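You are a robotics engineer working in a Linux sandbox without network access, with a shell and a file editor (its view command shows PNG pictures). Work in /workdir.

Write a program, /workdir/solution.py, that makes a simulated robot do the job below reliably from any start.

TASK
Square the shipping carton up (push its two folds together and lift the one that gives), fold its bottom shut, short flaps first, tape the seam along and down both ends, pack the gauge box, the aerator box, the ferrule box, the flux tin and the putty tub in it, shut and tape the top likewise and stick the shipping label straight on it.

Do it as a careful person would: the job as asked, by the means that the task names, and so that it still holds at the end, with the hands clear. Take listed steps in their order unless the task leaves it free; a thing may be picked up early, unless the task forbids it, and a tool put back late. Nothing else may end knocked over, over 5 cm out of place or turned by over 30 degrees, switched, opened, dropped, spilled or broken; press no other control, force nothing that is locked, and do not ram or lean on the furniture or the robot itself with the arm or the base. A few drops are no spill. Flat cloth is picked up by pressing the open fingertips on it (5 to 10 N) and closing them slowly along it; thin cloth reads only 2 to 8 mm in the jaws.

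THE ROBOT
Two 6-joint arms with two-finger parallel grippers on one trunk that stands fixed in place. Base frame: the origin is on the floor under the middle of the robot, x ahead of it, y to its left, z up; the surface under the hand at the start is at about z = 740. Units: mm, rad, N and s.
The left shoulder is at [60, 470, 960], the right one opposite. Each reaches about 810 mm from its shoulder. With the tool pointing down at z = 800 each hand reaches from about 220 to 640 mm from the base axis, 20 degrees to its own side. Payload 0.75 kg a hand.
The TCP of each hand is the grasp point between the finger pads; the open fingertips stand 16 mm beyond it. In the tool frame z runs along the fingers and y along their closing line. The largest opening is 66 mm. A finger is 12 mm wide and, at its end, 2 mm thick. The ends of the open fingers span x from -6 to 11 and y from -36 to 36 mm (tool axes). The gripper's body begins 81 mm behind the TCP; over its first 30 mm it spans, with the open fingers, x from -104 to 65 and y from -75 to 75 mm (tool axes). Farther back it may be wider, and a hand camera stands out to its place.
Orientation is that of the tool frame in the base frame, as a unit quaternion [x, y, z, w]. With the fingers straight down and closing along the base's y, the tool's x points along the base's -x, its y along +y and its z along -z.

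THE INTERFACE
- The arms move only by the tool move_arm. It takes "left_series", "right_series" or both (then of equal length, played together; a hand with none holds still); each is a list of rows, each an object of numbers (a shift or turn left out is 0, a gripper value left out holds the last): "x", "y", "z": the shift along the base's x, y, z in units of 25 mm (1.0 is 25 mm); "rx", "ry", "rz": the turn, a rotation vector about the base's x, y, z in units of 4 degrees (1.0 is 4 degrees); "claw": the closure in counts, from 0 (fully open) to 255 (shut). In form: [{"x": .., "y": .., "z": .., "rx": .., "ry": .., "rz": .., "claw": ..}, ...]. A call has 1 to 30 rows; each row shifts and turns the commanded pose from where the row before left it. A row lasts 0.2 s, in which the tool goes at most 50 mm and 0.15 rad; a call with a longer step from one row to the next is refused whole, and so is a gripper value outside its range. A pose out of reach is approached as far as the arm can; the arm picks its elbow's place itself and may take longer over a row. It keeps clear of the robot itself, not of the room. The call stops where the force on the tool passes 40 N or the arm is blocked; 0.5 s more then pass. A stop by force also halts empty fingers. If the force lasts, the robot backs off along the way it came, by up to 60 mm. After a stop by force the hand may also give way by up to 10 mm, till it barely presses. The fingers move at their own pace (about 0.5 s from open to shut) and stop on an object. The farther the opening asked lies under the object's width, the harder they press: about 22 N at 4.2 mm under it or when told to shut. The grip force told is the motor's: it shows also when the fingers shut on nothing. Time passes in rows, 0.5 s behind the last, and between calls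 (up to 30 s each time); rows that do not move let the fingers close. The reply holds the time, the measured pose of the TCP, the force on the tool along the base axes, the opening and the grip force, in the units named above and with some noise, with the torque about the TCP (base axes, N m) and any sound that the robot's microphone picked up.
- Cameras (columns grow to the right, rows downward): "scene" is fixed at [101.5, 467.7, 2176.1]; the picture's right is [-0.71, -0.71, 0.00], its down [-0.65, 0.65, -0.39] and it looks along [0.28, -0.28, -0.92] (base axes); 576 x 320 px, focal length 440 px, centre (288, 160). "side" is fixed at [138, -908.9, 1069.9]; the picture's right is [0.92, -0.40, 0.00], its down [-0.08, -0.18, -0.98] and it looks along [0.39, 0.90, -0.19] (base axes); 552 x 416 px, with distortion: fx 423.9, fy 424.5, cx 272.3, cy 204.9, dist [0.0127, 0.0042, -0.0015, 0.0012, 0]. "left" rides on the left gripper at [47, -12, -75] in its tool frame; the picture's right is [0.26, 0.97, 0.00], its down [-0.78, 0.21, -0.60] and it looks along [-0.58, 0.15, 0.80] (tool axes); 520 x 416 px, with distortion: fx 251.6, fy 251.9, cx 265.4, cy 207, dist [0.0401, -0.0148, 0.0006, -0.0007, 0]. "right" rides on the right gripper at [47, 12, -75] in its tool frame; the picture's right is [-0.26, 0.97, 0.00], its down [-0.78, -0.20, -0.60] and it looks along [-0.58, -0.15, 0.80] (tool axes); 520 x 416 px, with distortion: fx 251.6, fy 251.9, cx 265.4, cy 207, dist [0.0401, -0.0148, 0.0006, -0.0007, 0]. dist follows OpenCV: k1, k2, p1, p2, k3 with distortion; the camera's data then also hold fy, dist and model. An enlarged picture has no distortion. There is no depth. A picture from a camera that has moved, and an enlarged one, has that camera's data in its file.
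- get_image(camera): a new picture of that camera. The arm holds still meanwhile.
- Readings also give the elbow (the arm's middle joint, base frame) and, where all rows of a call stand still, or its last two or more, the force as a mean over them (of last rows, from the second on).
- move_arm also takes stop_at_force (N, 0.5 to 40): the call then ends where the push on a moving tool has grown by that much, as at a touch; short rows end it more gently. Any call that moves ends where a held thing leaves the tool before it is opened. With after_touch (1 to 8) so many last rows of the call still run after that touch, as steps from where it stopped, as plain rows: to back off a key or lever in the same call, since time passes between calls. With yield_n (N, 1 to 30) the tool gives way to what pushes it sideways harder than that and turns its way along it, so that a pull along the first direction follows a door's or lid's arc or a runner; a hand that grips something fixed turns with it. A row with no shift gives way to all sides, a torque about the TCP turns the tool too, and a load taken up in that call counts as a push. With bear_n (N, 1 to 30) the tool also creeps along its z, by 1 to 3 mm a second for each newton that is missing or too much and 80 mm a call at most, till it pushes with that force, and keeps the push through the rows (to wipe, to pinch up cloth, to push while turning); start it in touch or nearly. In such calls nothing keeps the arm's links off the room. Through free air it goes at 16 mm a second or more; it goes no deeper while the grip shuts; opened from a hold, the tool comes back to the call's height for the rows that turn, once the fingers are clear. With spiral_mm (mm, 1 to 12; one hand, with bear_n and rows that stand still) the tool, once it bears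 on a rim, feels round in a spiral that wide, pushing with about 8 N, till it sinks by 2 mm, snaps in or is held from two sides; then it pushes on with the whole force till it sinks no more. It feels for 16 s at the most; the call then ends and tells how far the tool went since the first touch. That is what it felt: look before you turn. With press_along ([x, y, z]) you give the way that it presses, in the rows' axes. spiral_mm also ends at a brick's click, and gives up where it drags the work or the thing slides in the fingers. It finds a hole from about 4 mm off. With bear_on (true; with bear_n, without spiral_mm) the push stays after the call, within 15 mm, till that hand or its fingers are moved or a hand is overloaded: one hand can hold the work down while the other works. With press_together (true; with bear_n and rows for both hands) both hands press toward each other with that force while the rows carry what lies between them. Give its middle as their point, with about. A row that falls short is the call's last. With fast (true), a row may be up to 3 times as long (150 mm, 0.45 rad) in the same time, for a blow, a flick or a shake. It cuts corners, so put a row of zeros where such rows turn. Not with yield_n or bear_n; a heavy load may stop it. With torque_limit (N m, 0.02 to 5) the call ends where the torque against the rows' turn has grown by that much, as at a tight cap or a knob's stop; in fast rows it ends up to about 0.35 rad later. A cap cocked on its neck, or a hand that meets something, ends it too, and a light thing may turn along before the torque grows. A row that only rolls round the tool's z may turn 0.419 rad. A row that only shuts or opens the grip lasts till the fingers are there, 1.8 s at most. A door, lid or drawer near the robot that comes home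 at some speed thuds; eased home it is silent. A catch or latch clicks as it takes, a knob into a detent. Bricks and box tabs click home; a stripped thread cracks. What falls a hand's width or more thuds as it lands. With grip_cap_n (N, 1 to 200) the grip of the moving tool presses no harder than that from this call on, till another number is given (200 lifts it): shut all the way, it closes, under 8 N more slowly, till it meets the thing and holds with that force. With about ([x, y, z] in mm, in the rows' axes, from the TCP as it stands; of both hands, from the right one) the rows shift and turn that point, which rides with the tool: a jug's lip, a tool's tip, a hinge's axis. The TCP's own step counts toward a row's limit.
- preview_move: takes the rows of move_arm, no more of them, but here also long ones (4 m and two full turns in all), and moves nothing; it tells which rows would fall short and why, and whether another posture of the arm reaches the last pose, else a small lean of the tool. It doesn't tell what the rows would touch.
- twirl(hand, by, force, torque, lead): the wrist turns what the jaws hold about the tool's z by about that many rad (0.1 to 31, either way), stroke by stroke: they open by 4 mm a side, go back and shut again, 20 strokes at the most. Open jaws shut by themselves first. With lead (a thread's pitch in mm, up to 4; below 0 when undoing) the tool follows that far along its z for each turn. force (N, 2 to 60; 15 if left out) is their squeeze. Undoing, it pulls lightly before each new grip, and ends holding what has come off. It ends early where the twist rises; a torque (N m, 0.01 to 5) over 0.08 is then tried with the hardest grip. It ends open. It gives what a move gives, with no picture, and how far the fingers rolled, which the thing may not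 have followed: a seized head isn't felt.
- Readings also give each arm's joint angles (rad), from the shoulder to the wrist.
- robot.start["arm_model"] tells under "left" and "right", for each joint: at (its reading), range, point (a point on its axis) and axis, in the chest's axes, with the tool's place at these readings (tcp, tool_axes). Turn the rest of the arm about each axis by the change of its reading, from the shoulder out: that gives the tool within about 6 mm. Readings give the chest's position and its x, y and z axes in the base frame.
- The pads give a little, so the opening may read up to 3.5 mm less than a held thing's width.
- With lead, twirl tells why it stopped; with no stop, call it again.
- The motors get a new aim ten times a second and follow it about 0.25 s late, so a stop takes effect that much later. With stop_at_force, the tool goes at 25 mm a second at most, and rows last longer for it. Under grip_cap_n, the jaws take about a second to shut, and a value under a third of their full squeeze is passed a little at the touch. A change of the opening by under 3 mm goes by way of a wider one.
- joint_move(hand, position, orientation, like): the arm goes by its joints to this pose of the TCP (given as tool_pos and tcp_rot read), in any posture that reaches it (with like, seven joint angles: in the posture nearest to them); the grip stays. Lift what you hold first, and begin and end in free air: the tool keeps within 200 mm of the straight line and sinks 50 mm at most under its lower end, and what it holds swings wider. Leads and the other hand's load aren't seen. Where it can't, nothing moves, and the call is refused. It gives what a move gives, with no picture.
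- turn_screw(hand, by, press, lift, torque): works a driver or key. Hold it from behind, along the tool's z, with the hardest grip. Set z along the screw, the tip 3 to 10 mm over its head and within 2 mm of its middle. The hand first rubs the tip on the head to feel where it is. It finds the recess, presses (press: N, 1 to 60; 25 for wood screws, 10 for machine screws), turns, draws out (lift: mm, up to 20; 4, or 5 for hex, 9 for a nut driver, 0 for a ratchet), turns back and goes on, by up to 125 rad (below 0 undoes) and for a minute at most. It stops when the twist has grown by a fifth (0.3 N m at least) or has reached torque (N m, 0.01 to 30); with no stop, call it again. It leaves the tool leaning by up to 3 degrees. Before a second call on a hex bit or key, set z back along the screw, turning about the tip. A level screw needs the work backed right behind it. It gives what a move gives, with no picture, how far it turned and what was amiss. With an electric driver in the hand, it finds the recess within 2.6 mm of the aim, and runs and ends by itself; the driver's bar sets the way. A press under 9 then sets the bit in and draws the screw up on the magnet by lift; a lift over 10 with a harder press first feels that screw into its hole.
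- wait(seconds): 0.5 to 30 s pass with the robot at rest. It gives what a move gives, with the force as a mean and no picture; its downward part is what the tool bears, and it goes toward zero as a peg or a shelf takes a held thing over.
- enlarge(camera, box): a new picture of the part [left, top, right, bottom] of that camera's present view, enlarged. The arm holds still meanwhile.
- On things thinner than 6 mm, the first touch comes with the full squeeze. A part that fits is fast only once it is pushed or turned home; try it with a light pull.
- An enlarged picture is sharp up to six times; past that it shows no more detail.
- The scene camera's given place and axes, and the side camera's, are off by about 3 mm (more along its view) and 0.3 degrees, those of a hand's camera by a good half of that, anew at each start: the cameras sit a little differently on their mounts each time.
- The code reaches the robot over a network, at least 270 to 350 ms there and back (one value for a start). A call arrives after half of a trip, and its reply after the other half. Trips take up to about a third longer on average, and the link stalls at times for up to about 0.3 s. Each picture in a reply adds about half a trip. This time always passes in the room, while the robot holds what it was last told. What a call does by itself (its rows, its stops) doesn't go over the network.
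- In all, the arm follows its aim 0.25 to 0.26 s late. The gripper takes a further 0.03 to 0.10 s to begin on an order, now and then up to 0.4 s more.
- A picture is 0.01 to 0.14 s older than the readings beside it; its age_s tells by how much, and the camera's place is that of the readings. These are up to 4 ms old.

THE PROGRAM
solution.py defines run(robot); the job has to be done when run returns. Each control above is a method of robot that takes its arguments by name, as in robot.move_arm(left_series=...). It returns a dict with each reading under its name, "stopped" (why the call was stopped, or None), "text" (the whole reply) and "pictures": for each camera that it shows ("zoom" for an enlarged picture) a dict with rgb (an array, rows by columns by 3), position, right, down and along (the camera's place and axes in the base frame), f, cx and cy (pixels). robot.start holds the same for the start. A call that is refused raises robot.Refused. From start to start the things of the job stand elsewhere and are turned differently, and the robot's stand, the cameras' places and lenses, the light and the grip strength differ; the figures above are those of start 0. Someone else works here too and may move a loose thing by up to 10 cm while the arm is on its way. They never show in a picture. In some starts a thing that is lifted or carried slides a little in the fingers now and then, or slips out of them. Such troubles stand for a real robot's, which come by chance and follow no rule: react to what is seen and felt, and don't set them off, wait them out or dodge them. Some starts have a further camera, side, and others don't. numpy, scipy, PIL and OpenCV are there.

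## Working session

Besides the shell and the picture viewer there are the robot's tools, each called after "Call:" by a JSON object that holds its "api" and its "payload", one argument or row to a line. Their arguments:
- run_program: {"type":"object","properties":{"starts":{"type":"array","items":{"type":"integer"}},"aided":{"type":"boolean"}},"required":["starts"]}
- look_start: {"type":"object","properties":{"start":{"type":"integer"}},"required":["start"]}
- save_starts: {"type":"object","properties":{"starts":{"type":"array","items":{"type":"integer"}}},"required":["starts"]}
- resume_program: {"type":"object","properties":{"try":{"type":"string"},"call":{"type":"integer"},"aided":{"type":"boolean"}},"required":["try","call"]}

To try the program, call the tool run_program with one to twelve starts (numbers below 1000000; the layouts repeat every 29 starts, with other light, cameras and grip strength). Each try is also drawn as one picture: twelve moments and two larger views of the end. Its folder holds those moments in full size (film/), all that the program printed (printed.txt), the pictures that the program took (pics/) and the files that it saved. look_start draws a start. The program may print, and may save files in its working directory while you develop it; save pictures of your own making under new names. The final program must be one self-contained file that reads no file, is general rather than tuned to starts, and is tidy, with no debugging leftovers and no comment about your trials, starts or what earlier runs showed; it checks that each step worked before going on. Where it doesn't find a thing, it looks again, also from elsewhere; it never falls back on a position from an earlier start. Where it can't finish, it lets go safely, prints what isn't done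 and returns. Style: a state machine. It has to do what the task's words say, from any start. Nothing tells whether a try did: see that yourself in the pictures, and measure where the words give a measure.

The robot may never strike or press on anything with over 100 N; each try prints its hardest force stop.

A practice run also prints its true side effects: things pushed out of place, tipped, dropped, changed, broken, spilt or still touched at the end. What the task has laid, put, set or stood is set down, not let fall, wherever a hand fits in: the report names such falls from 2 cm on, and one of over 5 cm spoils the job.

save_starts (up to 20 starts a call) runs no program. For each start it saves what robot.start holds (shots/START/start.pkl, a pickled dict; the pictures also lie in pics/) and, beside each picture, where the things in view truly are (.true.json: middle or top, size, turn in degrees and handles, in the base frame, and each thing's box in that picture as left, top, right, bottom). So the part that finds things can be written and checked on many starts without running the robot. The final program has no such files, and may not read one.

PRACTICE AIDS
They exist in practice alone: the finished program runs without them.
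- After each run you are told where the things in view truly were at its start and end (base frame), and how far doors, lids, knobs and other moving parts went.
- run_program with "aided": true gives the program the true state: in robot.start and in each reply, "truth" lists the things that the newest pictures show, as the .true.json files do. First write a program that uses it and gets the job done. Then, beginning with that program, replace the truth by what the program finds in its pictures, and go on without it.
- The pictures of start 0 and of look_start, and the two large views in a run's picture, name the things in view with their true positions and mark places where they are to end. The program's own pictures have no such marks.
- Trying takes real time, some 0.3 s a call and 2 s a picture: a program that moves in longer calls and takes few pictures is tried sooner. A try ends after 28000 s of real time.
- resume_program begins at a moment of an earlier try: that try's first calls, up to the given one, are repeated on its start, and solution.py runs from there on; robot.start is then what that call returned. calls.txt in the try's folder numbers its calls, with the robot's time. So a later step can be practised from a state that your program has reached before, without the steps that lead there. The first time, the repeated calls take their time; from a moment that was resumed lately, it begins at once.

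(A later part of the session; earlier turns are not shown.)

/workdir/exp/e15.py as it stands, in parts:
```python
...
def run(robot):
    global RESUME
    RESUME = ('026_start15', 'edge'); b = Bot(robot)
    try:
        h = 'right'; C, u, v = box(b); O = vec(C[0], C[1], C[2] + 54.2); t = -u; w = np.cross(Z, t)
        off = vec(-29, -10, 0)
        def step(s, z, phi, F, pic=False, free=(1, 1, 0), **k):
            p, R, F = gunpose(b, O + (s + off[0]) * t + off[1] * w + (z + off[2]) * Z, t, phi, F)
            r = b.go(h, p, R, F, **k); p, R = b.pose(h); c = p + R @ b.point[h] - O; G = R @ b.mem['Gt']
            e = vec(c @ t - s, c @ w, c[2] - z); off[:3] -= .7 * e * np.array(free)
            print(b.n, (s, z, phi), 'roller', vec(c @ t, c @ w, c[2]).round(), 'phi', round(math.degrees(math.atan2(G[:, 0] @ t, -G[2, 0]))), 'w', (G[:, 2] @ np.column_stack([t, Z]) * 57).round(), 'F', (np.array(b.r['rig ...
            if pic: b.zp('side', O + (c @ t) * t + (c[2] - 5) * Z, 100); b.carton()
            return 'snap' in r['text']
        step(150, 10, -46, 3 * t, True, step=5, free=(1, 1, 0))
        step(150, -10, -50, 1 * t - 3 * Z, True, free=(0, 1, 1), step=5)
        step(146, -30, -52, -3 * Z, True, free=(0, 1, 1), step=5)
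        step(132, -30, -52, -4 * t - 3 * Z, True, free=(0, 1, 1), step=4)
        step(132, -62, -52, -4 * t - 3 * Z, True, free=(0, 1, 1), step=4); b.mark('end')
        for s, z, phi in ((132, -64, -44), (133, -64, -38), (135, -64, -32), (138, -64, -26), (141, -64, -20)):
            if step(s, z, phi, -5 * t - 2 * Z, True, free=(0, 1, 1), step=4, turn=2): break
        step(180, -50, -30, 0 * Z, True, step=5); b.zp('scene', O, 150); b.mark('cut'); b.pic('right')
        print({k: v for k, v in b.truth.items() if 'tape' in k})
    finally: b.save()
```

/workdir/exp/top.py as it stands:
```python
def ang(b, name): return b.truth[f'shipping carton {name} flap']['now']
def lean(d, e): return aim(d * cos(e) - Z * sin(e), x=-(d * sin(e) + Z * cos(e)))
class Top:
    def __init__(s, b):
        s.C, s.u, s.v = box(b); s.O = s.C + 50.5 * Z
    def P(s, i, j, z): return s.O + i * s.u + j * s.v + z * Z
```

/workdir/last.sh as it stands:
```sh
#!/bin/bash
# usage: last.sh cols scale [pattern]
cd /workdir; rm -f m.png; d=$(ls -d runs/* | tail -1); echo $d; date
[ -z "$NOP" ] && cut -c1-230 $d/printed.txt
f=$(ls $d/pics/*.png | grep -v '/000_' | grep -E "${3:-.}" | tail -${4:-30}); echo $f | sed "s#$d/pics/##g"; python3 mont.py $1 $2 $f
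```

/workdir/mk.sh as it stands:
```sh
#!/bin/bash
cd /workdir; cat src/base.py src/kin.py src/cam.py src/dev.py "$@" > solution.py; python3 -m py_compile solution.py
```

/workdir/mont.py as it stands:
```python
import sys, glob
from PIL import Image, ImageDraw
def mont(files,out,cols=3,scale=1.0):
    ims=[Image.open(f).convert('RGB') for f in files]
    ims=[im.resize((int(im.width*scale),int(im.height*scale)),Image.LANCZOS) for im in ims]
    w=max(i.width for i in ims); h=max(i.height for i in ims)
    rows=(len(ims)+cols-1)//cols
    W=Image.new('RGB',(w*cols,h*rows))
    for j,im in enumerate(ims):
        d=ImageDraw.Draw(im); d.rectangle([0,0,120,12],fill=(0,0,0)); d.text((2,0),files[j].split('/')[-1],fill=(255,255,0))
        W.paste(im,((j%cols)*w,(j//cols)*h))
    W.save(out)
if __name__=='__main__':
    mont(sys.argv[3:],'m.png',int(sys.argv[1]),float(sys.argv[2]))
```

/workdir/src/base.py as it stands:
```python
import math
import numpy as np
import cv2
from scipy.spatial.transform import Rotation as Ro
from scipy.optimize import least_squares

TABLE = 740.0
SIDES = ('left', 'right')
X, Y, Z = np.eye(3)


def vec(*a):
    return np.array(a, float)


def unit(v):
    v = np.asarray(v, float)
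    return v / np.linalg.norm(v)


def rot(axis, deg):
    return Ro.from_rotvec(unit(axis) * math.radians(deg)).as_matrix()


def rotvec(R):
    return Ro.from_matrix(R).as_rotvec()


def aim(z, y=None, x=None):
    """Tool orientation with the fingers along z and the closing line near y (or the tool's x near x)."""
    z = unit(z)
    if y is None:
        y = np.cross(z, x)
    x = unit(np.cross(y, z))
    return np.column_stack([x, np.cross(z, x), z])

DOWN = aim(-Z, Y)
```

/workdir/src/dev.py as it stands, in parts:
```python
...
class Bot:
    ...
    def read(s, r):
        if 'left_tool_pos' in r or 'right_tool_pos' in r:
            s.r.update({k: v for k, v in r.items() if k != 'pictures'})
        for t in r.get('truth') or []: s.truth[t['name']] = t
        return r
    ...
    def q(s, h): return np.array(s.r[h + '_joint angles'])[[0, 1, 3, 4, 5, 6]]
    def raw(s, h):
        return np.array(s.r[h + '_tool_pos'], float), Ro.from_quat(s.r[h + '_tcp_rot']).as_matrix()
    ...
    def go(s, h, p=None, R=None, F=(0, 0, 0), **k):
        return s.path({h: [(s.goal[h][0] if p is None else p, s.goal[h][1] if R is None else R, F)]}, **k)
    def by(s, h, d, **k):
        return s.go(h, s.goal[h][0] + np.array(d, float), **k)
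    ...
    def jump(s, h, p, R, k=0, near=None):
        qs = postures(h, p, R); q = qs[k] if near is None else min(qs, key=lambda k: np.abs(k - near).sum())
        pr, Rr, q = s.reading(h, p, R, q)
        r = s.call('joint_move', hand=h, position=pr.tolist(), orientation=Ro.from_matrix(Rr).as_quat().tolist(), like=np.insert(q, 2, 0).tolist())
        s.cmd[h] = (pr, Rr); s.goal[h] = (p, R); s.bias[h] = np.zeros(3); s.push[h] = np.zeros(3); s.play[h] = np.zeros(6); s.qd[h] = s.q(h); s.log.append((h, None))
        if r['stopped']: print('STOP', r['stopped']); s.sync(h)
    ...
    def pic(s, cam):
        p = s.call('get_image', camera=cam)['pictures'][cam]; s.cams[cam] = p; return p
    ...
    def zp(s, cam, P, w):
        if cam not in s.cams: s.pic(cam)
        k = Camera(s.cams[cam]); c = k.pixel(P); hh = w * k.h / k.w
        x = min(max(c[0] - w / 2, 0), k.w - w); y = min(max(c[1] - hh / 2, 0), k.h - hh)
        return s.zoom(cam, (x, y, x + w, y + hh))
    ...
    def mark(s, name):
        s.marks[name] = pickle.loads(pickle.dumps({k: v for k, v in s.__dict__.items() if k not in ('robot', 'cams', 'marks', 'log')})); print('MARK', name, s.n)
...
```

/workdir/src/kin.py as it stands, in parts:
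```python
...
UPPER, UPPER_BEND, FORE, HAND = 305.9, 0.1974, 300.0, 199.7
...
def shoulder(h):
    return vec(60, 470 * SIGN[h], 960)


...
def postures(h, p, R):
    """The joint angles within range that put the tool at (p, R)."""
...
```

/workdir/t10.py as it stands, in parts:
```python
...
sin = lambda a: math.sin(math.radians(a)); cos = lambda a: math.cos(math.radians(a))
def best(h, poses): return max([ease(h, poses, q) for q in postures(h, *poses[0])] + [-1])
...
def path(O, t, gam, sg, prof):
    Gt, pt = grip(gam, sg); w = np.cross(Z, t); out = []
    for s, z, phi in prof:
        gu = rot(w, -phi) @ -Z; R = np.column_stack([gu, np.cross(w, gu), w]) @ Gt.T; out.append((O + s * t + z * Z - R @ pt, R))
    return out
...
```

Call:
{"api": "resume_program", "payload": {
  "try": "026_start15",
  "call": 216,
  "aided": true
}}

```text
start 15: the program ran to its end; ended at 510 s after 26 calls; force stops 0; side effects: sold carton back bottom is still touched; sold gun is still touched; picture: runs/027_start15/film.png
truly, at the start (base frame, mm): shipping carton middle [488.0, -7.0, 742.0], turned -87.0 degrees; gauge box middle [335.0, 358.0, 758.0], turned 168.0 degrees; shipping carton inside top [443.0, -10.0, 828.0], turned -87.0 degrees; aerator box middle [601.0, 275.0, 755.0], turned -17.0 degrees; ferrule box middle [498.0, 234.0, 754.0], turned 122.0 degrees; flux tin middle [503.0, 367.0, 752.0], turned -37.0 degrees; putty tub middle [379.0, 246.0, 759.0], turned 8.0 degrees; shipping label middle [698.0, -391.0, 815.0], turned -83.0 degrees; shipping carton front bottom flap middle [394.0, -12.0, 742.0], turned to 0.0 degrees (shut 90.0, open 0.0); shipping carton left bottom flap middle [396.0, 23.0, 749.0], turned to 0.0 degrees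 (shut 90.0, open 0.0); shipping carton back bottom flap middle [402.0, -182.0, 752.0], turned to 0.0 degrees (shut 90.0, open 0.0); shipping carton left wall middle [486.0, 28.0, 749.0], turned to 2.0 degrees (shut 90.0, open 0.0); shipping carton right bottom flap middle [408.0, -217.0, 745.0], turned to -0.0 degrees (shut 90.0, open 0.0); shipping carton back wall middle [496.0, -177.0, 752.0], turned to 178.0 degrees (shut 90.0, open 0.0); shipping carton right wall middle [498.0, -212.0, 745.0], turned to 2.0 degrees (shut 90.0, open 0.0); shipping carton left top flap middle [576.0, 32.0, 749.0], turned to 0.0 degrees (shut 90.0, open 0.0)
truly, at the end (base frame, mm): shipping carton middle [426.0, -205.0, 876.0], turned -25.0 degrees; gauge box middle [335.0, 358.0, 758.0], turned 168.0 degrees; shipping carton inside top [463.0, -126.0, 921.0], turned -25.0 degrees; aerator box middle [601.0, 275.0, 755.0], turned -17.0 degrees; ferrule box middle [498.0, 180.0, 754.0], turned 124.0 degrees; flux tin middle [503.0, 367.0, 752.0], turned -37.0 degrees; putty tub middle [379.0, 246.0, 759.0], turned 8.0 degrees; shipping label middle [698.0, -391.0, 815.0], turned -83.0 degrees; shipping carton back bottom flap middle [482.0, -87.0, 927.0], turned to 90.3 degrees (shut 90.0, open 0.0); shipping carton back wall middle [500.0, -48.0, 876.0], turned to 90.1 degrees (shut 90.0, open 0.0); shipping carton left bottom flap middle [392.0, -93.0, 923.0], turned to 90.0 degrees (shut 90.0, open 0.0); red tape gun middle [282.0, -49.0, 997.0], turned -29.0 degrees; shipping carton front bottom flap middle [445.0, -166.0, 927.0], turned to 89.9 degrees (shut 90.0, open 0.0); shipping carton left wall middle [353.0, -74.0, 876.0], turned to 89.9 degrees (shut 90.0, open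 0.0); shipping carton right bottom flap middle [534.0, -160.0, 923.0], turned to 90.0 degrees (shut 90.0, open 0.0); shipping carton back top flap middle [500.0, -47.0, 783.0], turned to -0.7 degrees (shut 90.0, open 0.0)
truly, parts that move: shipping carton front bottom flap turns from 90 (shut) to 0 (open) degrees: 0 at the start, 0 to 90.3 on the way, 89.9 at the end; shipping carton left bottom flap turns from 90 (shut) to 0 (open) degrees: 0 at the start, 0 to 90 on the way, 90 at the end; shipping carton back bottom flap turns from 90 (shut) to 0 (open) degrees: 0 at the start, 0 to 90.3 on the way, 90.3 at the end; shipping carton left wall turns from 90 (shut) to 0 (open) degrees: 2 at the start, 2 to 89.9 on the way, 89.9 at the end; shipping carton right bottom flap turns from 90 (shut) to 0 (open) degrees: -0 at the start, -0 to 90 on the way, 90 at the end; shipping carton back wall turns from 90 (shut) to 0 (open) degrees: 178 at the start, 90.1 to 178 on the way, 90.1 at the end; shipping carton right wall turns from 90 (shut) to 0 (open) degrees: 2 at the start, 2 to 89.9 on the way, 89.9 at the end; shipping carton left top flap turns from 90 (shut) to 0 (open) degrees: 0 at the start, 0 to 0 on the way, 0 at the end
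    bb=90 fb=90 lb=90 lw=90 rb=90 [[412.0, -196.0, 876.0], -27.0, 90]
218 (150, 10, -46) roller [150.  -4.  15.] phi -44 w [-1.  2.] F [-4. 10. -7.] 21.8 [] [-29.  -7.   0.]
    bb=90 fb=90 lb=90 lw=90 rb=90 [[412.0, -196.0, 876.0], -27.0, 90]
221 (150, -10, -50) roller [144.   2. -10.] phi -47 w [0. 2.] F [-1. -2. -0.] 21.8 [] [-29.  -9.  -0.]
    bb=90 fb=90 lb=90 lw=90 rb=90 [[412.0, -196.0, 876.0], -27.0, 90]
223 (146, -30, -52) roller [142.   3. -31.] phi -49 w [0. 3.] F [ 2. -2. -0.] 21.8 [] [-29. -11.   0.]
    bb=90 fb=90 lb=90 lw=90 rb=90 [[412.0, -196.0, 876.0], -27.0, 90]
225 (132, -30, -52) roller [127.  -1. -30.] phi -50 w [-1.  3.] F [ 14. -10.  -5.] 23.5 ['snap, rip'] [-29. -10.   0.]
    bb=90 fb=90 lb=90 lw=90 rb=90 [[412.0, -196.0, 876.0], -27.0, 90]
227 (132, -62, -52) roller [125.   0. -58.] phi -50 w [-0.  3.] F [8. 0. 0.] 23.5 [] [-29. -10.  -2.]
    bb=90 fb=90 lb=90 lw=90 rb=90 [[413.0, -196.0, 876.0], -27.0, 90]
MARK end 228
229 (132, -64, -44) roller [121.  -3. -51.] phi -45 w [-2.  3.] F [13. -6. -2.] 23.4 [] [-29.  -8. -12.]
    bb=90 fb=90 lb=90 lw=90 rb=90 [[418.0, -199.0, 876.0], -26.0, 90]
231 (133, -64, -38) roller [118.  -2. -52.] phi -40 w [-2.  2.] F [14. -8.  2.] 23.3 [] [-29.  -6. -20.]
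    bb=90 fb=90 lb=90 lw=90 rb=90 [[427.0, -203.0, 876.0], -25.0, 90]
233 (135, -64, -32) roller [125.  -5. -56.] phi -33 w [-3.  1.] F [14. -6.  6.] 23.2 [] [-29.  -3. -26.]
    bb=90 fb=90 lb=90 lw=90 rb=90 [[427.0, -203.0, 876.0], -25.0, 90]
235 (138, -64, -26) roller [132.  -6. -56.] phi -27 w [-4.  0.] F [14. -4.  8.] 23.0 [] [-29.   2. -31.]
    bb=90 fb=90 lb=90 lw=90 rb=90 [[427.0, -203.0, 876.0], -25.0, 90]
237 (141, -64, -20) roller [137.  -6. -55.] phi -21 w [-4. -1.] F [14. -5. 14.] 23.1 [] [-29.   6. -38.]
    bb=90 fb=90 lb=90 lw=90 rb=90 [[426.0, -204.0, 876.0], -25.0, 90]
239 (180, -50, -30) roller [159.  18. -74.] phi -30 w [1. 2.] F [-3.  9. -6.] 22.7 [] [-14.  -7. -38.]
    bb=90 fb=90 lb=90 lw=90 rb=90 [[426.0, -205.0, 876.0], -25.0, 90]
MARK cut 241
{'red tape gun': {'name': 'red tape gun', 'centre': [282.0, -49.0, 997.0], 'size': [307.0, 125.0, 58.0], 'yaw': -29.0, 'tilt': 89, 'foot_top_z': [831.0, 1163.0], 'handles': [[234.0, -24.0, 1075.0]]}}
```

```bash
cd /workdir && NOP=1 ./last.sh 4 0.7 'zoom|right' 13; head -12 runs/027*/printed.txt
```

```text
runs/027_start15
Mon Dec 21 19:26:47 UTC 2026
265_zoom.png 267_zoom.png 269_zoom.png 271_zoom.png 273_zoom.png 275_zoom.png 277_zoom.png 279_zoom.png 282_zoom.png 284_zoom.png 286_zoom.png 287_zoom.png 288_right.png
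    bb=90 fb=90 lb=90 lw=90 rb=90 [[412.0, -196.0, 876.0], -27.0, 90]
218 (150, 10, -46) roller [150.  -4.  15.] phi -44 w [-1.  2.] F [-4. 10. -7.] 21.8 [] [-29.  -7.   0.]
    bb=90 fb=90 lb=90 lw=90 rb=90 [[412.0, -196.0, 876.0], -27.0, 90]
221 (150, -10, -50) roller [144.   2. -10.] phi -47 w [0. 2.] F [-1. -2. -0.] 21.8 [] [-29.  -9.  -0.]
    bb=90 fb=90 lb=90 lw=90 rb=90 [[412.0, -196.0, 876.0], -27.0, 90]
223 (146, -30, -52) roller [142.   3. -31.] phi -49 w [0. 3.] F [ 2. -2. -0.] 21.8 [] [-29. -11.   0.]
    bb=90 fb=90 lb=90 lw=90 rb=90 [[412.0, -196.0, 876.0], -27.0, 90]
225 (132, -30, -52) roller [127.  -1. -30.] phi -50 w [-1.  3.] F [ 14. -10.  -5.] 23.5 ['snap, rip'] [-29. -10.   0.]
    bb=90 fb=90 lb=90 lw=90 rb=90 [[412.0, -196.0, 876.0], -27.0, 90]
227 (132, -62, -52) roller [125.   0. -58.] phi -50 w [-0.  3.] F [8. 0. 0.] 23.5 [] [-29. -10.  -2.]
    bb=90 fb=90 lb=90 lw=90 rb=90 [[413.0, -196.0, 876.0], -27.0, 90]
MARK end 228
```

View /workdir/m.png

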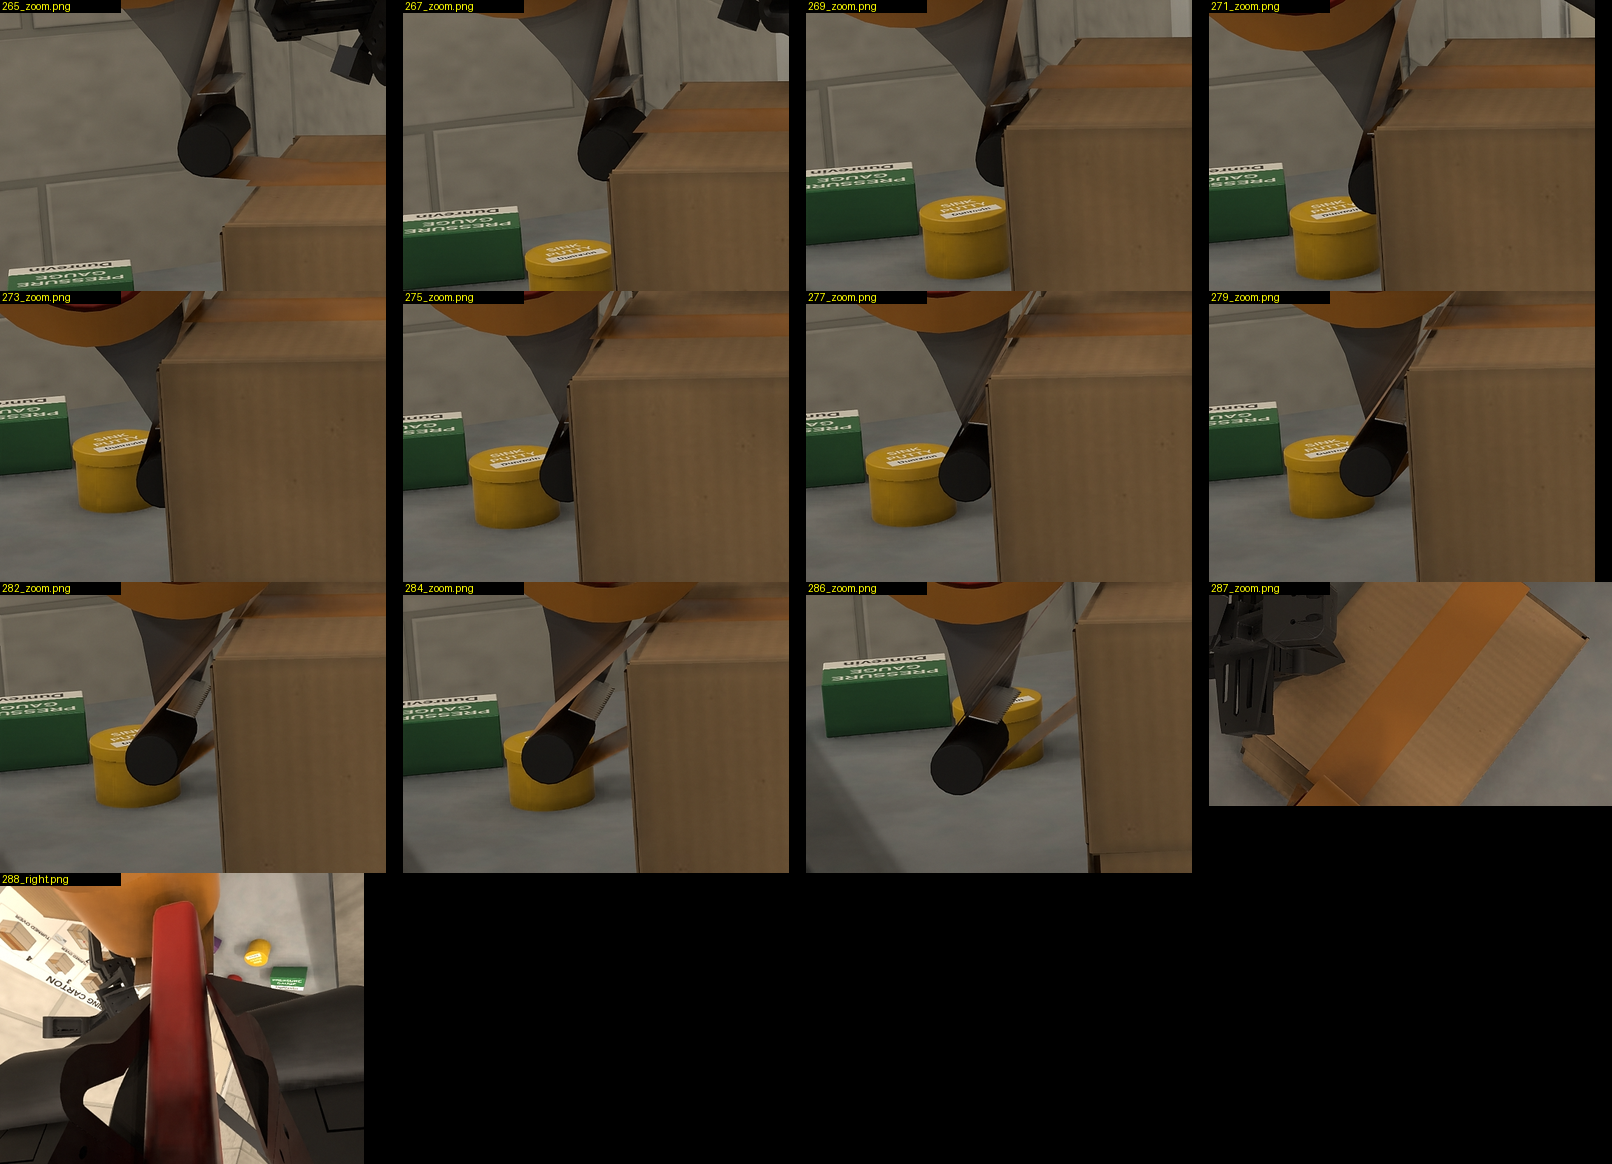

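```bash
cd /workdir && cat t10.py t11.py
cat > exp/e16.py <<'EOF'
def run(robot):
    b = Bot(robot); h = 'right'
    b.go('left', vec(350, 500, 1050)); b.go(h, vec(450, -150, 1050)); first = True
    for name, R in (('fwd', aim(X, x=Z)), ('fwd45', aim(X - Z, x=Z)), ('diag', aim(X + Y, x=Z)), ('diag2', aim(X + Y, y=Z))):
        qs = postures(h, vec(480, -150, 1050), R); b.jump(h, vec(480, -150, 1050), R, near=b.q(h)); p0 = b.raw(h)[0]
        for y in (-250, -100, 0):
            out = []
            for z in (820, 860, 900, 940, 980, 1020, 1060):
                w = vec(280, y, z); d = (w + R[:, 2] * HAND - p0) / 25
                rows = [dict(x=d[0], y=d[1], z=d[2])] + [dict(x=-.4)] * 29
                r = robot.preview_move(right_series=[{k: float(v) for k, v in w.items()} for w in rows]); open('prev.txt', 'a').write(f'{name} {y} {z} {r["text"]}\n')
EOF
./mk.sh exp/e16.py
```

```text
exec(open('src/base.py').read() + open('src/kin.py').read())
import sys
np.set_printoptions(suppress=True, linewidth=200, precision=2)
sin = lambda a: math.sin(math.radians(a)); cos = lambda a: math.cos(math.radians(a))
def best(h, poses): return max([ease(h, poses, q) for q in postures(h, *poses[0])] + [-1])
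def grip(gam, sg):
    R = aim(-Z * sin(gam) + X * cos(gam), x=sg * X); return R.T, R.T @ vec(195, -33.5, 0)
def path(O, t, gam, sg, prof):
    Gt, pt = grip(gam, sg); w = np.cross(Z, t); out = []
    for s, z, phi in prof:
        gu = rot(w, -phi) @ -Z; R = np.column_stack([gu, np.cross(w, gu), w]) @ Gt.T; out.append((O + s * t + z * Z - R @ pt, R))
    return out
prof = [(-160, -50, -15), (-134, -50, -15), (-134, 12, -15), (0, 12, -20), (132, 5, -45), (135, -55, -48), (150, -55, -15)]
if __name__ == '__main__':
  for gam, sg in ((42, -1), (52, -1), (65, -1), (45, 1), (52, 1), (65, 1)):
    print('gamma', gam, sg)
    for c in ((398, -89), (400, -140), (400, -20), (450, -89), (450, -160)):
        print(c, ' '.join(f"{yaw}:" + '/'.join(f"{best('right', path(vec(*c, z), -vec(cos(yaw), sin(yaw), 0), gam, sg, prof)):.2f}".replace('-1.00', '-') for z in (930, 848)) for yaw in (-75, -60, -45, -27, -10, 10, 30)))
exec(open('t10.py').read().split("if __name__")[0])
for gam, sg in ((32, 1),):
    for c in ((398, -89), (400, -140), (400, -20), (450, -120), (450, -180), (420, -220)):
        print(c, ' '.join(f"{yaw}:" + '/'.join(f"{best('right', path(vec(*c, z), -vec(cos(yaw), sin(yaw), 0), gam, sg, prof)):.2f}".replace('-1.00', '-') for z in (930, 848)) for yaw in (-90, -75, -60, -45, -27, -10, 10, 30)))
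for z in (930, 848):
    for p, R in path(vec(451, -120, z), -vec(cos(-27), sin(-27), 0), 32, 1, [(-180, 20, -25)] + prof): print(z, p.round(), (p - 200 * R[:, 2]).round(), postures('right', p, R)[:1])
```

Call:
{"api": "run_program", "payload": {
  "starts": [15],
  "aided": true
}}

```text
start 15: the program ran to its end; ended at 49 s after 90 calls; force stops 0; side effects: none; picture: runs/028_start15/film.png
truly, at the start (base frame, mm): shipping carton middle [488.0, -7.0, 742.0], turned -87.0 degrees; gauge box middle [335.0, 358.0, 758.0], turned 168.0 degrees; shipping carton inside top [443.0, -10.0, 828.0], turned -87.0 degrees; aerator box middle [601.0, 275.0, 755.0], turned -17.0 degrees; ferrule box middle [498.0, 234.0, 754.0], turned 122.0 degrees; flux tin middle [503.0, 367.0, 752.0], turned -37.0 degrees; putty tub middle [379.0, 246.0, 759.0], turned 8.0 degrees; shipping label middle [698.0, -391.0, 815.0], turned -83.0 degrees; shipping carton front bottom flap middle [394.0, -12.0, 742.0], turned to 0.0 degrees (shut 90.0, open 0.0); shipping carton left bottom flap middle [396.0, 23.0, 749.0], turned to 0.0 degrees (shut 90.0, open 0.0); shipping carton back bottom flap middle [402.0, -182.0, 752.0], turned to 0.0 degrees (shut 90.0, open 0.0); shipping carton left wall middle [486.0, 28.0, 749.0], turned to 2.0 degrees (shut 90.0, open 0.0); shipping carton right bottom flap middle [408.0, -217.0, 745.0], turned to -0.0 degrees (shut 90.0, open 0.0); shipping carton back wall middle [496.0, -177.0, 752.0], turned to 178.0 degrees (shut 90.0, open 0.0); shipping carton right wall middle [498.0, -212.0, 745.0], turned to 2.0 degrees (shut 90.0, open 0.0); shipping carton left top flap middle [576.0, 32.0, 749.0], turned to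 0.0 degrees (shut 90.0, open 0.0)
truly, at the end (base frame, mm): shipping carton middle [488.0, -7.0, 742.0], turned -87.0 degrees; gauge box middle [335.0, 358.0, 758.0], turned 168.0 degrees; shipping carton inside top [443.0, -10.0, 828.0], turned -87.0 degrees; aerator box middle [601.0, 275.0, 755.0], turned -17.0 degrees; ferrule box middle [498.0, 234.0, 754.0], turned 122.0 degrees; flux tin middle [503.0, 367.0, 752.0], turned -37.0 degrees; putty tub middle [379.0, 246.0, 759.0], turned 8.0 degrees; shipping label middle [698.0, -391.0, 815.0], turned -83.0 degrees; shipping carton back wall middle [496.0, -177.0, 752.0], turned to 178.0 degrees (shut 90.0, open 0.0); shipping carton back bottom flap middle [402.0, -182.0, 752.0], turned to 0.0 degrees (shut 90.0, open 0.0); shipping carton right wall middle [498.0, -212.0, 745.0], turned to 2.0 degrees (shut 90.0, open 0.0); shipping carton back top flap middle [590.0, -173.0, 752.0], turned to 0.0 degrees (shut 90.0, open 0.0); shipping carton right bottom flap middle [408.0, -217.0, 745.0], turned to -0.0 degrees (shut 90.0, open 0.0); shipping carton right top flap middle [588.0, -208.0, 745.0], turned to -0.0 degrees (shut 90.0, open 0.0); shipping carton front bottom flap middle [394.0, -12.0, 742.0], turned to 0.0 degrees (shut 90.0, open 0.0); shipping carton left wall middle [486.0, 28.0, 749.0], turned to 2.0 degrees (shut 90.0, open 0.0)
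truly, parts that move: shipping carton front bottom flap turns from 90 (shut) to 0 (open) degrees: 0 at the start, 0 to 0 on the way, 0 at the end; shipping carton left bottom flap turns from 90 (shut) to 0 (open) degrees: 0 at the start, 0 to 0 on the way, 0 at the end; shipping carton back bottom flap turns from 90 (shut) to 0 (open) degrees: 0 at the start, 0 to 0 on the way, 0 at the end; shipping carton left wall turns from 90 (shut) to 0 (open) degrees: 2 at the start, 2 to 2 on the way, 2 at the end; shipping carton right bottom flap turns from 90 (shut) to 0 (open) degrees: -0 at the start, -0 to -0 on the way, -0 at the end; shipping carton back wall turns from 90 (shut) to 0 (open) degrees: 178 at the start, 178 to 178 on the way, 178 at the end; shipping carton right wall turns from 90 (shut) to 0 (open) degrees: 2 at the start, 2 to 2 on the way, 2 at the end; shipping carton left top flap turns from 90 (shut) to 0 (open) degrees: 0 at the start, 0 to 0 on the way, 0 at the end
```

```bash
cd /workdir && head -c 900 runs/028*/prev.txt; echo; cut -c1-130 runs/028*/prev.txt | grep -E '^(fwd|diag)' | head -90
```

```text
fwd -250 820 right hand would fall short: row 10, 11, 12, 13, 14, 15, 16, 17, 18, 19, 20, 21, 22, 23, 24, 25, 26, 27, 28, 29, 30 (row 10: the arm would meet the robot's body; short by 10.0 mm and 0.0 rad; no clear posture reaches the last pose from here)
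fwd -250 860 right hand would fall short: row 18, 19, 20, 21, 22, 23, 24, 25, 26, 27, 28, 29, 30 (row 18: the arm would meet the robot's body; short by 11.0 mm and 0.0 rad; no clear posture reaches the last pose from here)
fwd -250 900 right hand would fall short: row 18, 19, 20, 21, 22, 23, 24, 25, 26, 27, 28, 29, 30 (row 18: the arm would meet the robot's body; short by 5.0 mm and 0.0 rad; no clear posture reaches the last pose from here; it does with the tool turned by [0.017, 0.262, -0.017] rad about the base axes)
fwd -250 940 every row is in reach
fwd -250 980 every row is in reach
fwd -250 1020 every row is in reach
fwd -250 1060 
fwd -250 820 right hand would fall short: row 10, 11, 12, 13, 14, 15, 16, 17, 18, 19, 20, 21, 22, 23, 24, 25, 26, 27, 28, 29, 30 (
fwd -250 860 right hand would fall short: row 18, 19, 20, 21, 22, 23, 24, 25, 26, 27, 28, 29, 30 (row 18: the arm would meet the r
fwd -250 900 right hand would fall short: row 18, 19, 20, 21, 22, 23, 24, 25, 26, 27, 28, 29, 30 (row 18: the arm would meet the r
fwd -250 940 every row is in reach
fwd -250 980 every row is in reach
fwd -250 1020 every row is in reach
fwd -250 1060 every row is in reach
fwd -100 820 right hand would fall short: row 10, 11, 12, 13, 14, 15, 16, 17, 18, 19, 20, 21, 22, 23, 24, 25, 26, 27, 28, 29, 30 (
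fwd -100 860 right hand would fall short: row 18, 19, 20, 21, 22, 23, 24, 25, 26, 27, 28, 29, 30 (row 18: the arm would meet the r
fwd -100 900 right hand would fall short: row 18, 19, 20, 21, 22, 23, 24, 25, 26, 27, 28, 29, 30 (row 18: the arm would meet the r
fwd -100 940 every row is in reach
fwd -100 980 every row is in reach
fwd -100 1020 every row is in reach
fwd -100 1060 every row is in reach
fwd 0 820 right hand would fall short: row 10, 11, 12, 13, 14, 15, 16, 17, 18, 19, 20, 21, 22, 23, 24, 25, 26, 27, 28, 29, 30 (row
fwd 0 860 right hand would fall short: row 18, 19, 20, 21, 22, 23, 24, 25, 26, 27, 28, 29, 30 (row 18: the arm would meet the robo
fwd 0 900 right hand would fall short: row 18, 19, 20, 21, 22, 23, 24, 25, 26, 27, 28, 29, 30 (row 18: the arm would meet the robo
fwd 0 940 every row is in reach
fwd 0 980 every row is in reach
fwd 0 1020 every row is in reach
fwd 0 1060 every row is in reach
fwd45 -250 820 right hand would fall short: row 11, 12, 13, 14, 15, 16, 17, 18, 19, 20, 21, 22, 23, 24, 25, 26, 27, 28, 29, 30 (ro
fwd45 -250 860 right hand would fall short: row 11, 12, 13, 14, 15, 16, 17, 18, 19, 20, 21, 22, 23, 24, 25, 26, 27, 28, 29, 30 (ro
fwd45 -250 900 right hand would fall short: row 10, 11, 12, 13, 14, 15, 16, 17, 18, 19, 20, 21, 22, 23, 24, 25, 26, 27, 28, 29, 30
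fwd45 -250 940 right hand would fall short: row 10, 11, 12, 13, 14, 15, 16, 17, 18, 19, 20, 21, 22, 23, 24, 25, 26, 27, 28, 29, 30
fwd45 -250 980 every row is in reach
fwd45 -250 1020 every row is in reach
fwd45 -250 1060 every row is in reach
fwd45 -100 820 right hand would fall short: row 11, 12, 13, 14, 15, 16, 17, 18, 19, 20, 21, 22, 23, 24, 25, 26, 27, 28, 29, 30 (ro
fwd45 -100 860 right hand would fall short: row 11, 12, 13, 14, 15, 16, 17, 18, 19, 20, 21, 22, 23, 24, 25, 26, 27, 28, 29, 30 (ro
fwd45 -100 900 right hand would fall short: row 10, 11, 12, 13, 14, 15, 16, 17, 18, 19, 20, 21, 22, 23, 24, 25, 26, 27, 28, 29, 30
fwd45 -100 940 right hand would fall short: row 10, 11, 12, 13, 14, 15, 16, 17, 18, 19, 20, 21, 22, 23, 24, 25, 26, 27, 28, 29, 30
fwd45 -100 980 every row is in reach
fwd45 -100 1020 every row is in reach
fwd45 -100 1060 every row is in reach
fwd45 0 820 right hand would fall short: row 10, 11, 12, 13, 14, 15, 16, 17, 18, 19, 20, 21, 22, 23, 24, 25, 26, 27, 28, 29, 30 (r
fwd45 0 860 right hand would fall short: row 11, 12, 13, 14, 15, 16, 17, 18, 19, 20, 21, 22, 23, 24, 25, 26, 27, 28, 29, 30 (row 1
fwd45 0 900 right hand would fall short: row 10, 11, 12, 13, 14, 15, 16, 17, 18, 19, 20, 21, 22, 23, 24, 25, 26, 27, 28, 29, 30 (r
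fwd45 0 940 right hand would fall short: row 10, 11, 12, 13, 14, 15, 16, 17, 18, 19, 20, 21, 22, 23, 24, 25, 26, 27, 28, 29, 30 (r
fwd45 0 980 every row is in reach
fwd45 0 1020 every row is in reach
fwd45 0 1060 every row is in reach
diag -250 820 right hand would fall short: row 1, 2, 3, 4, 5, 6, 7, 8, 9, 10, 11, 12, 13, 14, 15, 16, 17, 18, 19, 20, 21, 22, 23, 
diag -250 860 right hand would fall short: row 1, 2, 3, 4, 5, 6, 7, 8, 9, 10, 11, 12, 13, 14, 15, 16, 17, 18, 19, 20, 21, 22, 23, 
diag -250 900 right hand would fall short: row 1, 2, 3, 4, 5, 6, 7, 8, 9, 10, 11, 12, 13, 14, 15, 16, 17, 18, 19, 20, 21, 22, 23, 
diag -250 940 right hand would fall short: row 1, 2, 3, 4, 5, 6, 7, 8, 9, 10, 11, 12, 13, 14, 15, 16, 17, 18, 19, 20, 21, 22, 23, 
diag -250 980 right hand would fall short: row 1, 2, 3, 4, 5, 6, 7, 8, 9, 10, 11, 12, 13, 14, 15, 16, 17, 18, 19, 20, 21, 22, 23, 
diag -250 1020 right hand would fall short: row 1, 2, 3, 4, 5, 6, 7, 8, 9, 10, 11, 12, 13, 14, 15, 16, 17, 18, 19, 20, 21, 22, 23,
diag -250 1060 right hand would fall short: row 1, 2, 3, 4, 5, 6, 7, 8, 9, 10, 11, 12, 13, 14, 15, 16, 17, 18, 19, 20, 21, 22, 23,
diag -100 820 right hand would fall short: row 1, 2, 3, 4, 5, 6, 7, 8, 9, 10, 11, 12, 13, 14, 15, 16, 17, 18, 19, 20, 21, 22, 23, 
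diag -100 860 right hand would fall short: row 1, 2, 3, 4, 5, 6, 7, 8, 9, 10, 11, 12, 13, 14, 15, 16, 17, 18, 19, 20, 21, 22, 23, 
diag -100 900 right hand would fall short: row 1, 2, 3, 4, 5, 6, 7, 8, 9, 10, 11, 12, 13, 14, 15, 16, 17, 18, 19, 20, 21, 22, 23, 
diag -100 940 right hand would fall short: row 1, 2, 3, 4, 5, 6, 7, 8, 9, 10, 11, 12, 13, 14, 15, 16, 17, 18, 19, 20, 21, 22, 23, 
diag -100 980 right hand would fall short: row 1, 2, 3, 4, 5, 6, 7, 8, 9, 10, 11, 12, 13, 14, 15, 16, 17, 18, 19, 20, 21, 22, 23, 
diag -100 1020 right hand would fall short: row 1, 2, 3, 4, 5, 6, 7, 8, 9, 10, 11, 12, 13, 14, 15, 16, 17, 18, 19, 20, 21, 22, 23,
diag -100 1060 right hand would fall short: row 1, 2, 3, 4, 5, 6, 7, 8, 9, 10, 11, 12, 13, 14, 15, 16, 17, 18, 19, 20, 21, 22, 23,
diag 0 820 right hand would fall short: row 1, 2, 3, 4, 5, 6, 7, 8, 9, 10, 11, 12, 13, 14, 15, 16, 17, 18, 19, 20, 21, 22, 23, 24,
diag 0 860 right hand would fall short: row 1, 2, 3, 4, 5, 6, 7, 8, 9, 10, 11, 12, 13, 14, 15, 16, 17, 18, 19, 20, 21, 22, 23, 24,
diag 0 900 right hand would fall short: row 1, 2, 3, 4, 5, 6, 7, 8, 9, 10, 11, 12, 13, 14, 15, 16, 17, 18, 19, 20, 21, 22, 23, 24,
diag 0 940 right hand would fall short: row 1, 2, 3, 4, 5, 6, 7, 8, 9, 10, 11, 12, 13, 14, 15, 16, 17, 18, 19, 20, 21, 22, 23, 24,
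diag 0 980 right hand would fall short: row 1, 2, 3, 4, 5, 6, 7, 8, 9, 10, 11, 12, 13, 14, 15, 16, 17, 18, 19, 20, 21, 22, 23, 24,
diag 0 1020 right hand would fall short: row 1, 2, 3, 4, 5, 6, 7, 8, 9, 10, 11, 12, 13, 14, 15, 16, 17, 18, 19, 20, 21, 22, 23, 24
diag 0 1060 right hand would fall short: row 1, 2, 3, 4, 5, 6, 7, 8, 9, 10, 11, 12, 13, 14, 15, 16, 17, 18, 19, 20, 21, 22, 23, 24
diag2 -250 820 right hand would fall short: row 9, 10, 11, 12, 13, 14, 15, 16, 17, 18, 19, 20, 21, 22, 23, 24, 25, 26, 27, 28, 29,
diag2 -250 860 right hand would fall short: row 17, 18, 19, 20, 21, 22, 23, 24, 25, 26, 27, 28, 29, 30 (row 17: the arm would meet
diag2 -250 900 every row is in reach
diag2 -250 940 every row is in reach
diag2 -250 980 every row is in reach
diag2 -250 1020 every row is in reach
diag2 -250 1060 every row is in reach
diag2 -100 820 right hand would fall short: row 9, 10, 11, 12, 13, 14, 15, 16, 17, 18, 19, 20, 21, 22, 23, 24, 25, 26, 27, 28, 29,
diag2 -100 860 right hand would fall short: row 17, 18, 19, 20, 21, 22, 23, 24, 25, 26, 27, 28, 29, 30 (row 17: the arm would meet
diag2 -100 900 every row is in reach
diag2 -100 940 every row is in reach
diag2 -100 980 every row is in reach
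diag2 -100 1020 every row is in reach
diag2 -100 1060 every row is in reach
diag2 0 820 right hand would fall short: row 9, 10, 11, 12, 13, 14, 15, 16, 17, 18, 19, 20, 21, 22, 23, 24, 25, 26, 27, 28, 29, 30
diag2 0 860 right hand would fall short: row 17, 18, 19, 20, 21, 22, 23, 24, 25, 26, 27, 28, 29, 30 (row 17: the arm would meet th
diag2 0 900 every row is in reach
diag2 0 940 every row is in reach
diag2 0 980 every row is in reach
diag2 0 1020 every row is in reach
diag2 0 1060 every row is in reach
```

```bash
cd /workdir
cat > t14.py <<'EOF'
exec(open('t10.py').read().split("if __name__")[0])
prof = [(-155, -55, -3), (-132, -55, -3), (-132, 12, -12), (0, 12, -20), (150, 10, -45), (150, -40, -63), (132, -75, -63), (135, -75, -35)]
def far(h, poses): return max(np.linalg.norm(p - HAND * R[:, 2] - shoulder(h)) for p, R in poses)
for gam, sg in ((32, 1), (45, 1), (60, 1), (50, -1)):
    print('gamma', gam, sg)
    for c in ((360, -60), (360, -120), (400, -60), (400, -120), (400, -180), (450, -60), (450, -120), (450, -180)):
        print(c, ' '.join(f"{yaw}:" + '/'.join(f"{best('right', path(vec(*c, z), -vec(cos(yaw), sin(yaw), 0), gam, sg, prof)):.2f}".replace('-1.00', '-') for z in (930, 848)) + '(%d)' % max(far('right', path(vec(*c, z), -vec(cos(yaw), sin(yaw), 0), gam, sg, prof)) for z in (930, 848)) for yaw in (-90, -75, -60, -45, -30, -15, 0)))
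EOF
python3 t14.py
```

```text
gamma 32 1
(360, -60) -90:-/-(899) -75:-/-(839) -60:-/-(765) -45:-/-(679) -30:0.34/0.27(582) -15:0.46/0.59(581) 0:-/0.30(625)
(360, -120) -90:-/-(841) -75:-/-(780) -60:-/-(706) -45:-/-(621) -30:0.55/0.46(527) -15:0.70/0.65(557) 0:0.20/0.53(598)
(400, -60) -90:-/-(909) -75:-/-(844) -60:-/-(765) -45:-/-(674) -30:0.40/0.30(575) -15:-/0.49(612) 0:-/-(656)
(400, -120) -90:-/-(851) -75:-/-(785) -60:-/-(706) -45:-/-(615) -30:0.63/0.49(545) -15:0.37/0.62(589) 0:-/0.20(630)
(400, -180) -90:-/-(795) -75:-/-(727) -60:-/-(647) -45:0.44/0.37(557) -30:0.66/0.64(528) -15:0.58/0.59(571) 0:-/0.40(610)
(450, -60) -90:-/-(923) -75:-/-(852) -60:-/-(768) -45:-/-(671) -30:-/0.33(606) -15:-/-(652) 0:-/-(695)
(450, -120) -90:-/-(866) -75:-/-(794) -60:-/-(709) -45:-/0.04(613) -30:0.42/0.51(585) -15:-/0.21(630) 0:-/-(671)
(450, -180) -90:-/-(811) -75:-/-(737) -60:-/-(650) -45:0.49/0.37(554) -30:0.58/0.66(570) -15:-/0.48(613) 0:-/-(652)
gamma 45 1
(360, -60) -90:-/-(866) -75:-/-(802) -60:-/-(725) -45:-/-(636) -30:0.53/0.39(537) -15:0.62/0.36(547) 0:0.22/0.23(598)
(360, -120) -90:-/-(808) -75:-/-(743) -60:-/-(666) -45:0.34/0.25(578) -30:0.67/0.40(483) -15:0.59/0.32(525) 0:0.42/0.21(573)
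(400, -60) -90:-/-(874) -75:-/-(806) -60:-/-(724) -45:-/-(631) -30:0.56/0.42(531) -15:0.49/0.34(579) 0:-/0.13(630)
(400, -120) -90:-/-(816) -75:-/-(747) -60:-/-(665) -45:0.38/0.28(572) -30:0.67/0.40(508) -15:0.55/0.30(558) 0:-/0.18(606)
(400, -180) -90:-/-(759) -75:-/-(688) -60:-/0.08(606) -45:0.62/0.41(514) -30:0.64/0.37(494) -15:0.55/0.27(543) 0:0.30/0.12(588)
(450, -60) -90:-/-(887) -75:-/-(813) -60:-/-(726) -45:-/-(627) -30:0.59/0.44(568) -15:-/0.31(620) 0:-/-(671)
(450, -120) -90:-/-(830) -75:-/-(754) -60:-/-(667) -45:0.40/0.29(568) -30:0.65/0.40(549) -15:0.15/0.25(601) 0:-/-(649)
(450, -180) -90:-/-(774) -75:-/-(696) -60:-/0.05(608) -45:0.63/0.42(510) -30:0.60/0.34(537) -15:0.40/0.21(586) 0:-/-(632)
gamma 60 1
(360, -60) -90:-/-(822) -75:-/-(755) -60:-/-(676) -45:0.18/-(585) -30:0.30/-(486) -15:0.23/-(512) 0:0.11/-(569)
(360, -120) -90:-/-(763) -75:-/-(696) -60:-/-(616) -45:0.28/-(527) -30:0.29/-(436) -15:0.21/-0.01(492) 0:0.08/-(547)
(400, -60) -90:-/-(829) -75:-/-(758) -60:-/-(674) -45:0.23/0.04(579) -30:0.30/0.04(487) -15:0.19/-0.04(545) 0:-/-(603)
(400, -120) -90:-/-(771) -75:-/-(699) -60:-/-(615) -45:0.31/-(521) -30:0.27/-(469) -15:0.18/-0.07(526) 0:-/-(582)
(400, -180) -90:-/-(713) -75:-/-(639) -60:0.19/-(555) -45:0.30/-(462) -30:0.25/-(458) -15:0.18/-0.04(514) 0:-/-(567)
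(450, -60) -90:-/-(841) -75:-/-(764) -60:-/-(675) -45:0.30/0.10(576) -30:0.30/0.05(529) -15:0.15/-0.04(588) 0:-/-(646)
(450, -120) -90:-/-(784) -75:-/-(705) -60:-/-(616) -45:0.31/0.05(517) -30:0.24/-(512) -15:0.13/-(571) 0:-/-(626)
(450, -180) -90:-/-(727) -75:-/-(647) -60:0.22/-(557) -45:0.29/-(458) -30:0.21/-0.04(503) -15:0.10/-(559) 0:-/-(612)
gamma 50 -1
(360, -60) -90:-/-(852) -75:-/-(787) -60:-/-(709) -45:-/-(619) -30:-/-(520) -15:-/-(535) 0:-/-(588)
(360, -120) -90:-/-(793) -75:-/-(728) -60:-/-(650) -45:-/-(561) -30:-/-(465) -15:-/-(513) 0:-/-(564)
(400, -60) -90:-/-(860) -75:-/-(790) -60:-/-(707) -45:-/-(613) -30:-/-(516) -15:-/-(567) 0:-/-(620)
(400, -120) -90:-/-(802) -75:-/-(731) -60:-/-(648) -45:-/-(555) -30:-/-(494) -15:-/-(547) 0:-/-(598)
(400, -180) -90:-/-(744) -75:-/-(672) -60:-/-(589) -45:-/-(497) -30:-/-(482) -15:-/-(533) 0:-/-(581)
(450, -60) -90:-/-(872) -75:-/-(797) -60:-/-(709) -45:-/-(610) -30:-/-(554) -15:-/-(609) 0:-/-(662)
(450, -120) -90:-/-(815) -75:-/-(738) -60:-/-(650) -45:-/-(551) -30:-/-(536) -15:-/-(590) 0:-/-(641)
(450, -180) -90:-/-(758) -75:-/-(680) -60:-/-(591) -45:-/-(492) -30:-/-(525) -15:-/-(577) 0:-/-(625)
```

```bash
cd /workdir && python3 - <<'EOF'
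s=open('exp/e15.py').read()
a=s.index("        step(150, 10, -46"); e=s.index("        print({k: v")
s=s[:a]+'''        step(150, 10, -52, 3 * t, step=5, free=(1, 1, 0))
        step(150, -10, -62, 1 * t - 3 * Z, free=(0, 1, 1), step=5)
        step(146, -28, -66, -3 * Z, True, free=(0, 1, 1), step=5)
        step(134, -28, -66, -2 * t - 3 * Z, True, free=(0, 1, 1), step=4)
        step(134, -50, -64, -2 * t - 3 * Z, True, free=(0, 1, 1), step=4)
        step(134, -78, -60, -2 * t - 3 * Z, True, free=(0, 1, 1), step=4); b.mark('end')
        for s, z, phi in ((134, -78, -50), (134, -78, -43), (135, -78, -37), (137, -78, -32), (141, -78, -26)):
            if step(s, z, phi, -3 * t - 2 * Z, True, free=(0, 1, 0), step=4, turn=2): break
        step(175, -70, -45, 0 * Z, True, step=5); b.mark('cut')
        step(190, 0, -45, 0 * Z, True, step=8); step(150, 60, -30, 0 * Z, step=15, free=(0, 0, 0)); b.by(h, 250 * w)
        b.by('left', 60 * Z); b.path({'left': [(O + 190 * t + 40 * Z + 60 * v, lean(u, 45)), (O + 190 * t - 10 * Z, lean(u, 25))]}); b.pic('left'); b.zp('scene', O, 150)
'''+s[e:]
open('exp/e15.py','w').write(s)
EOF
./mk.sh exp/top.py exp/gun.py exp/e15.py
```

```text
(no output)
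```

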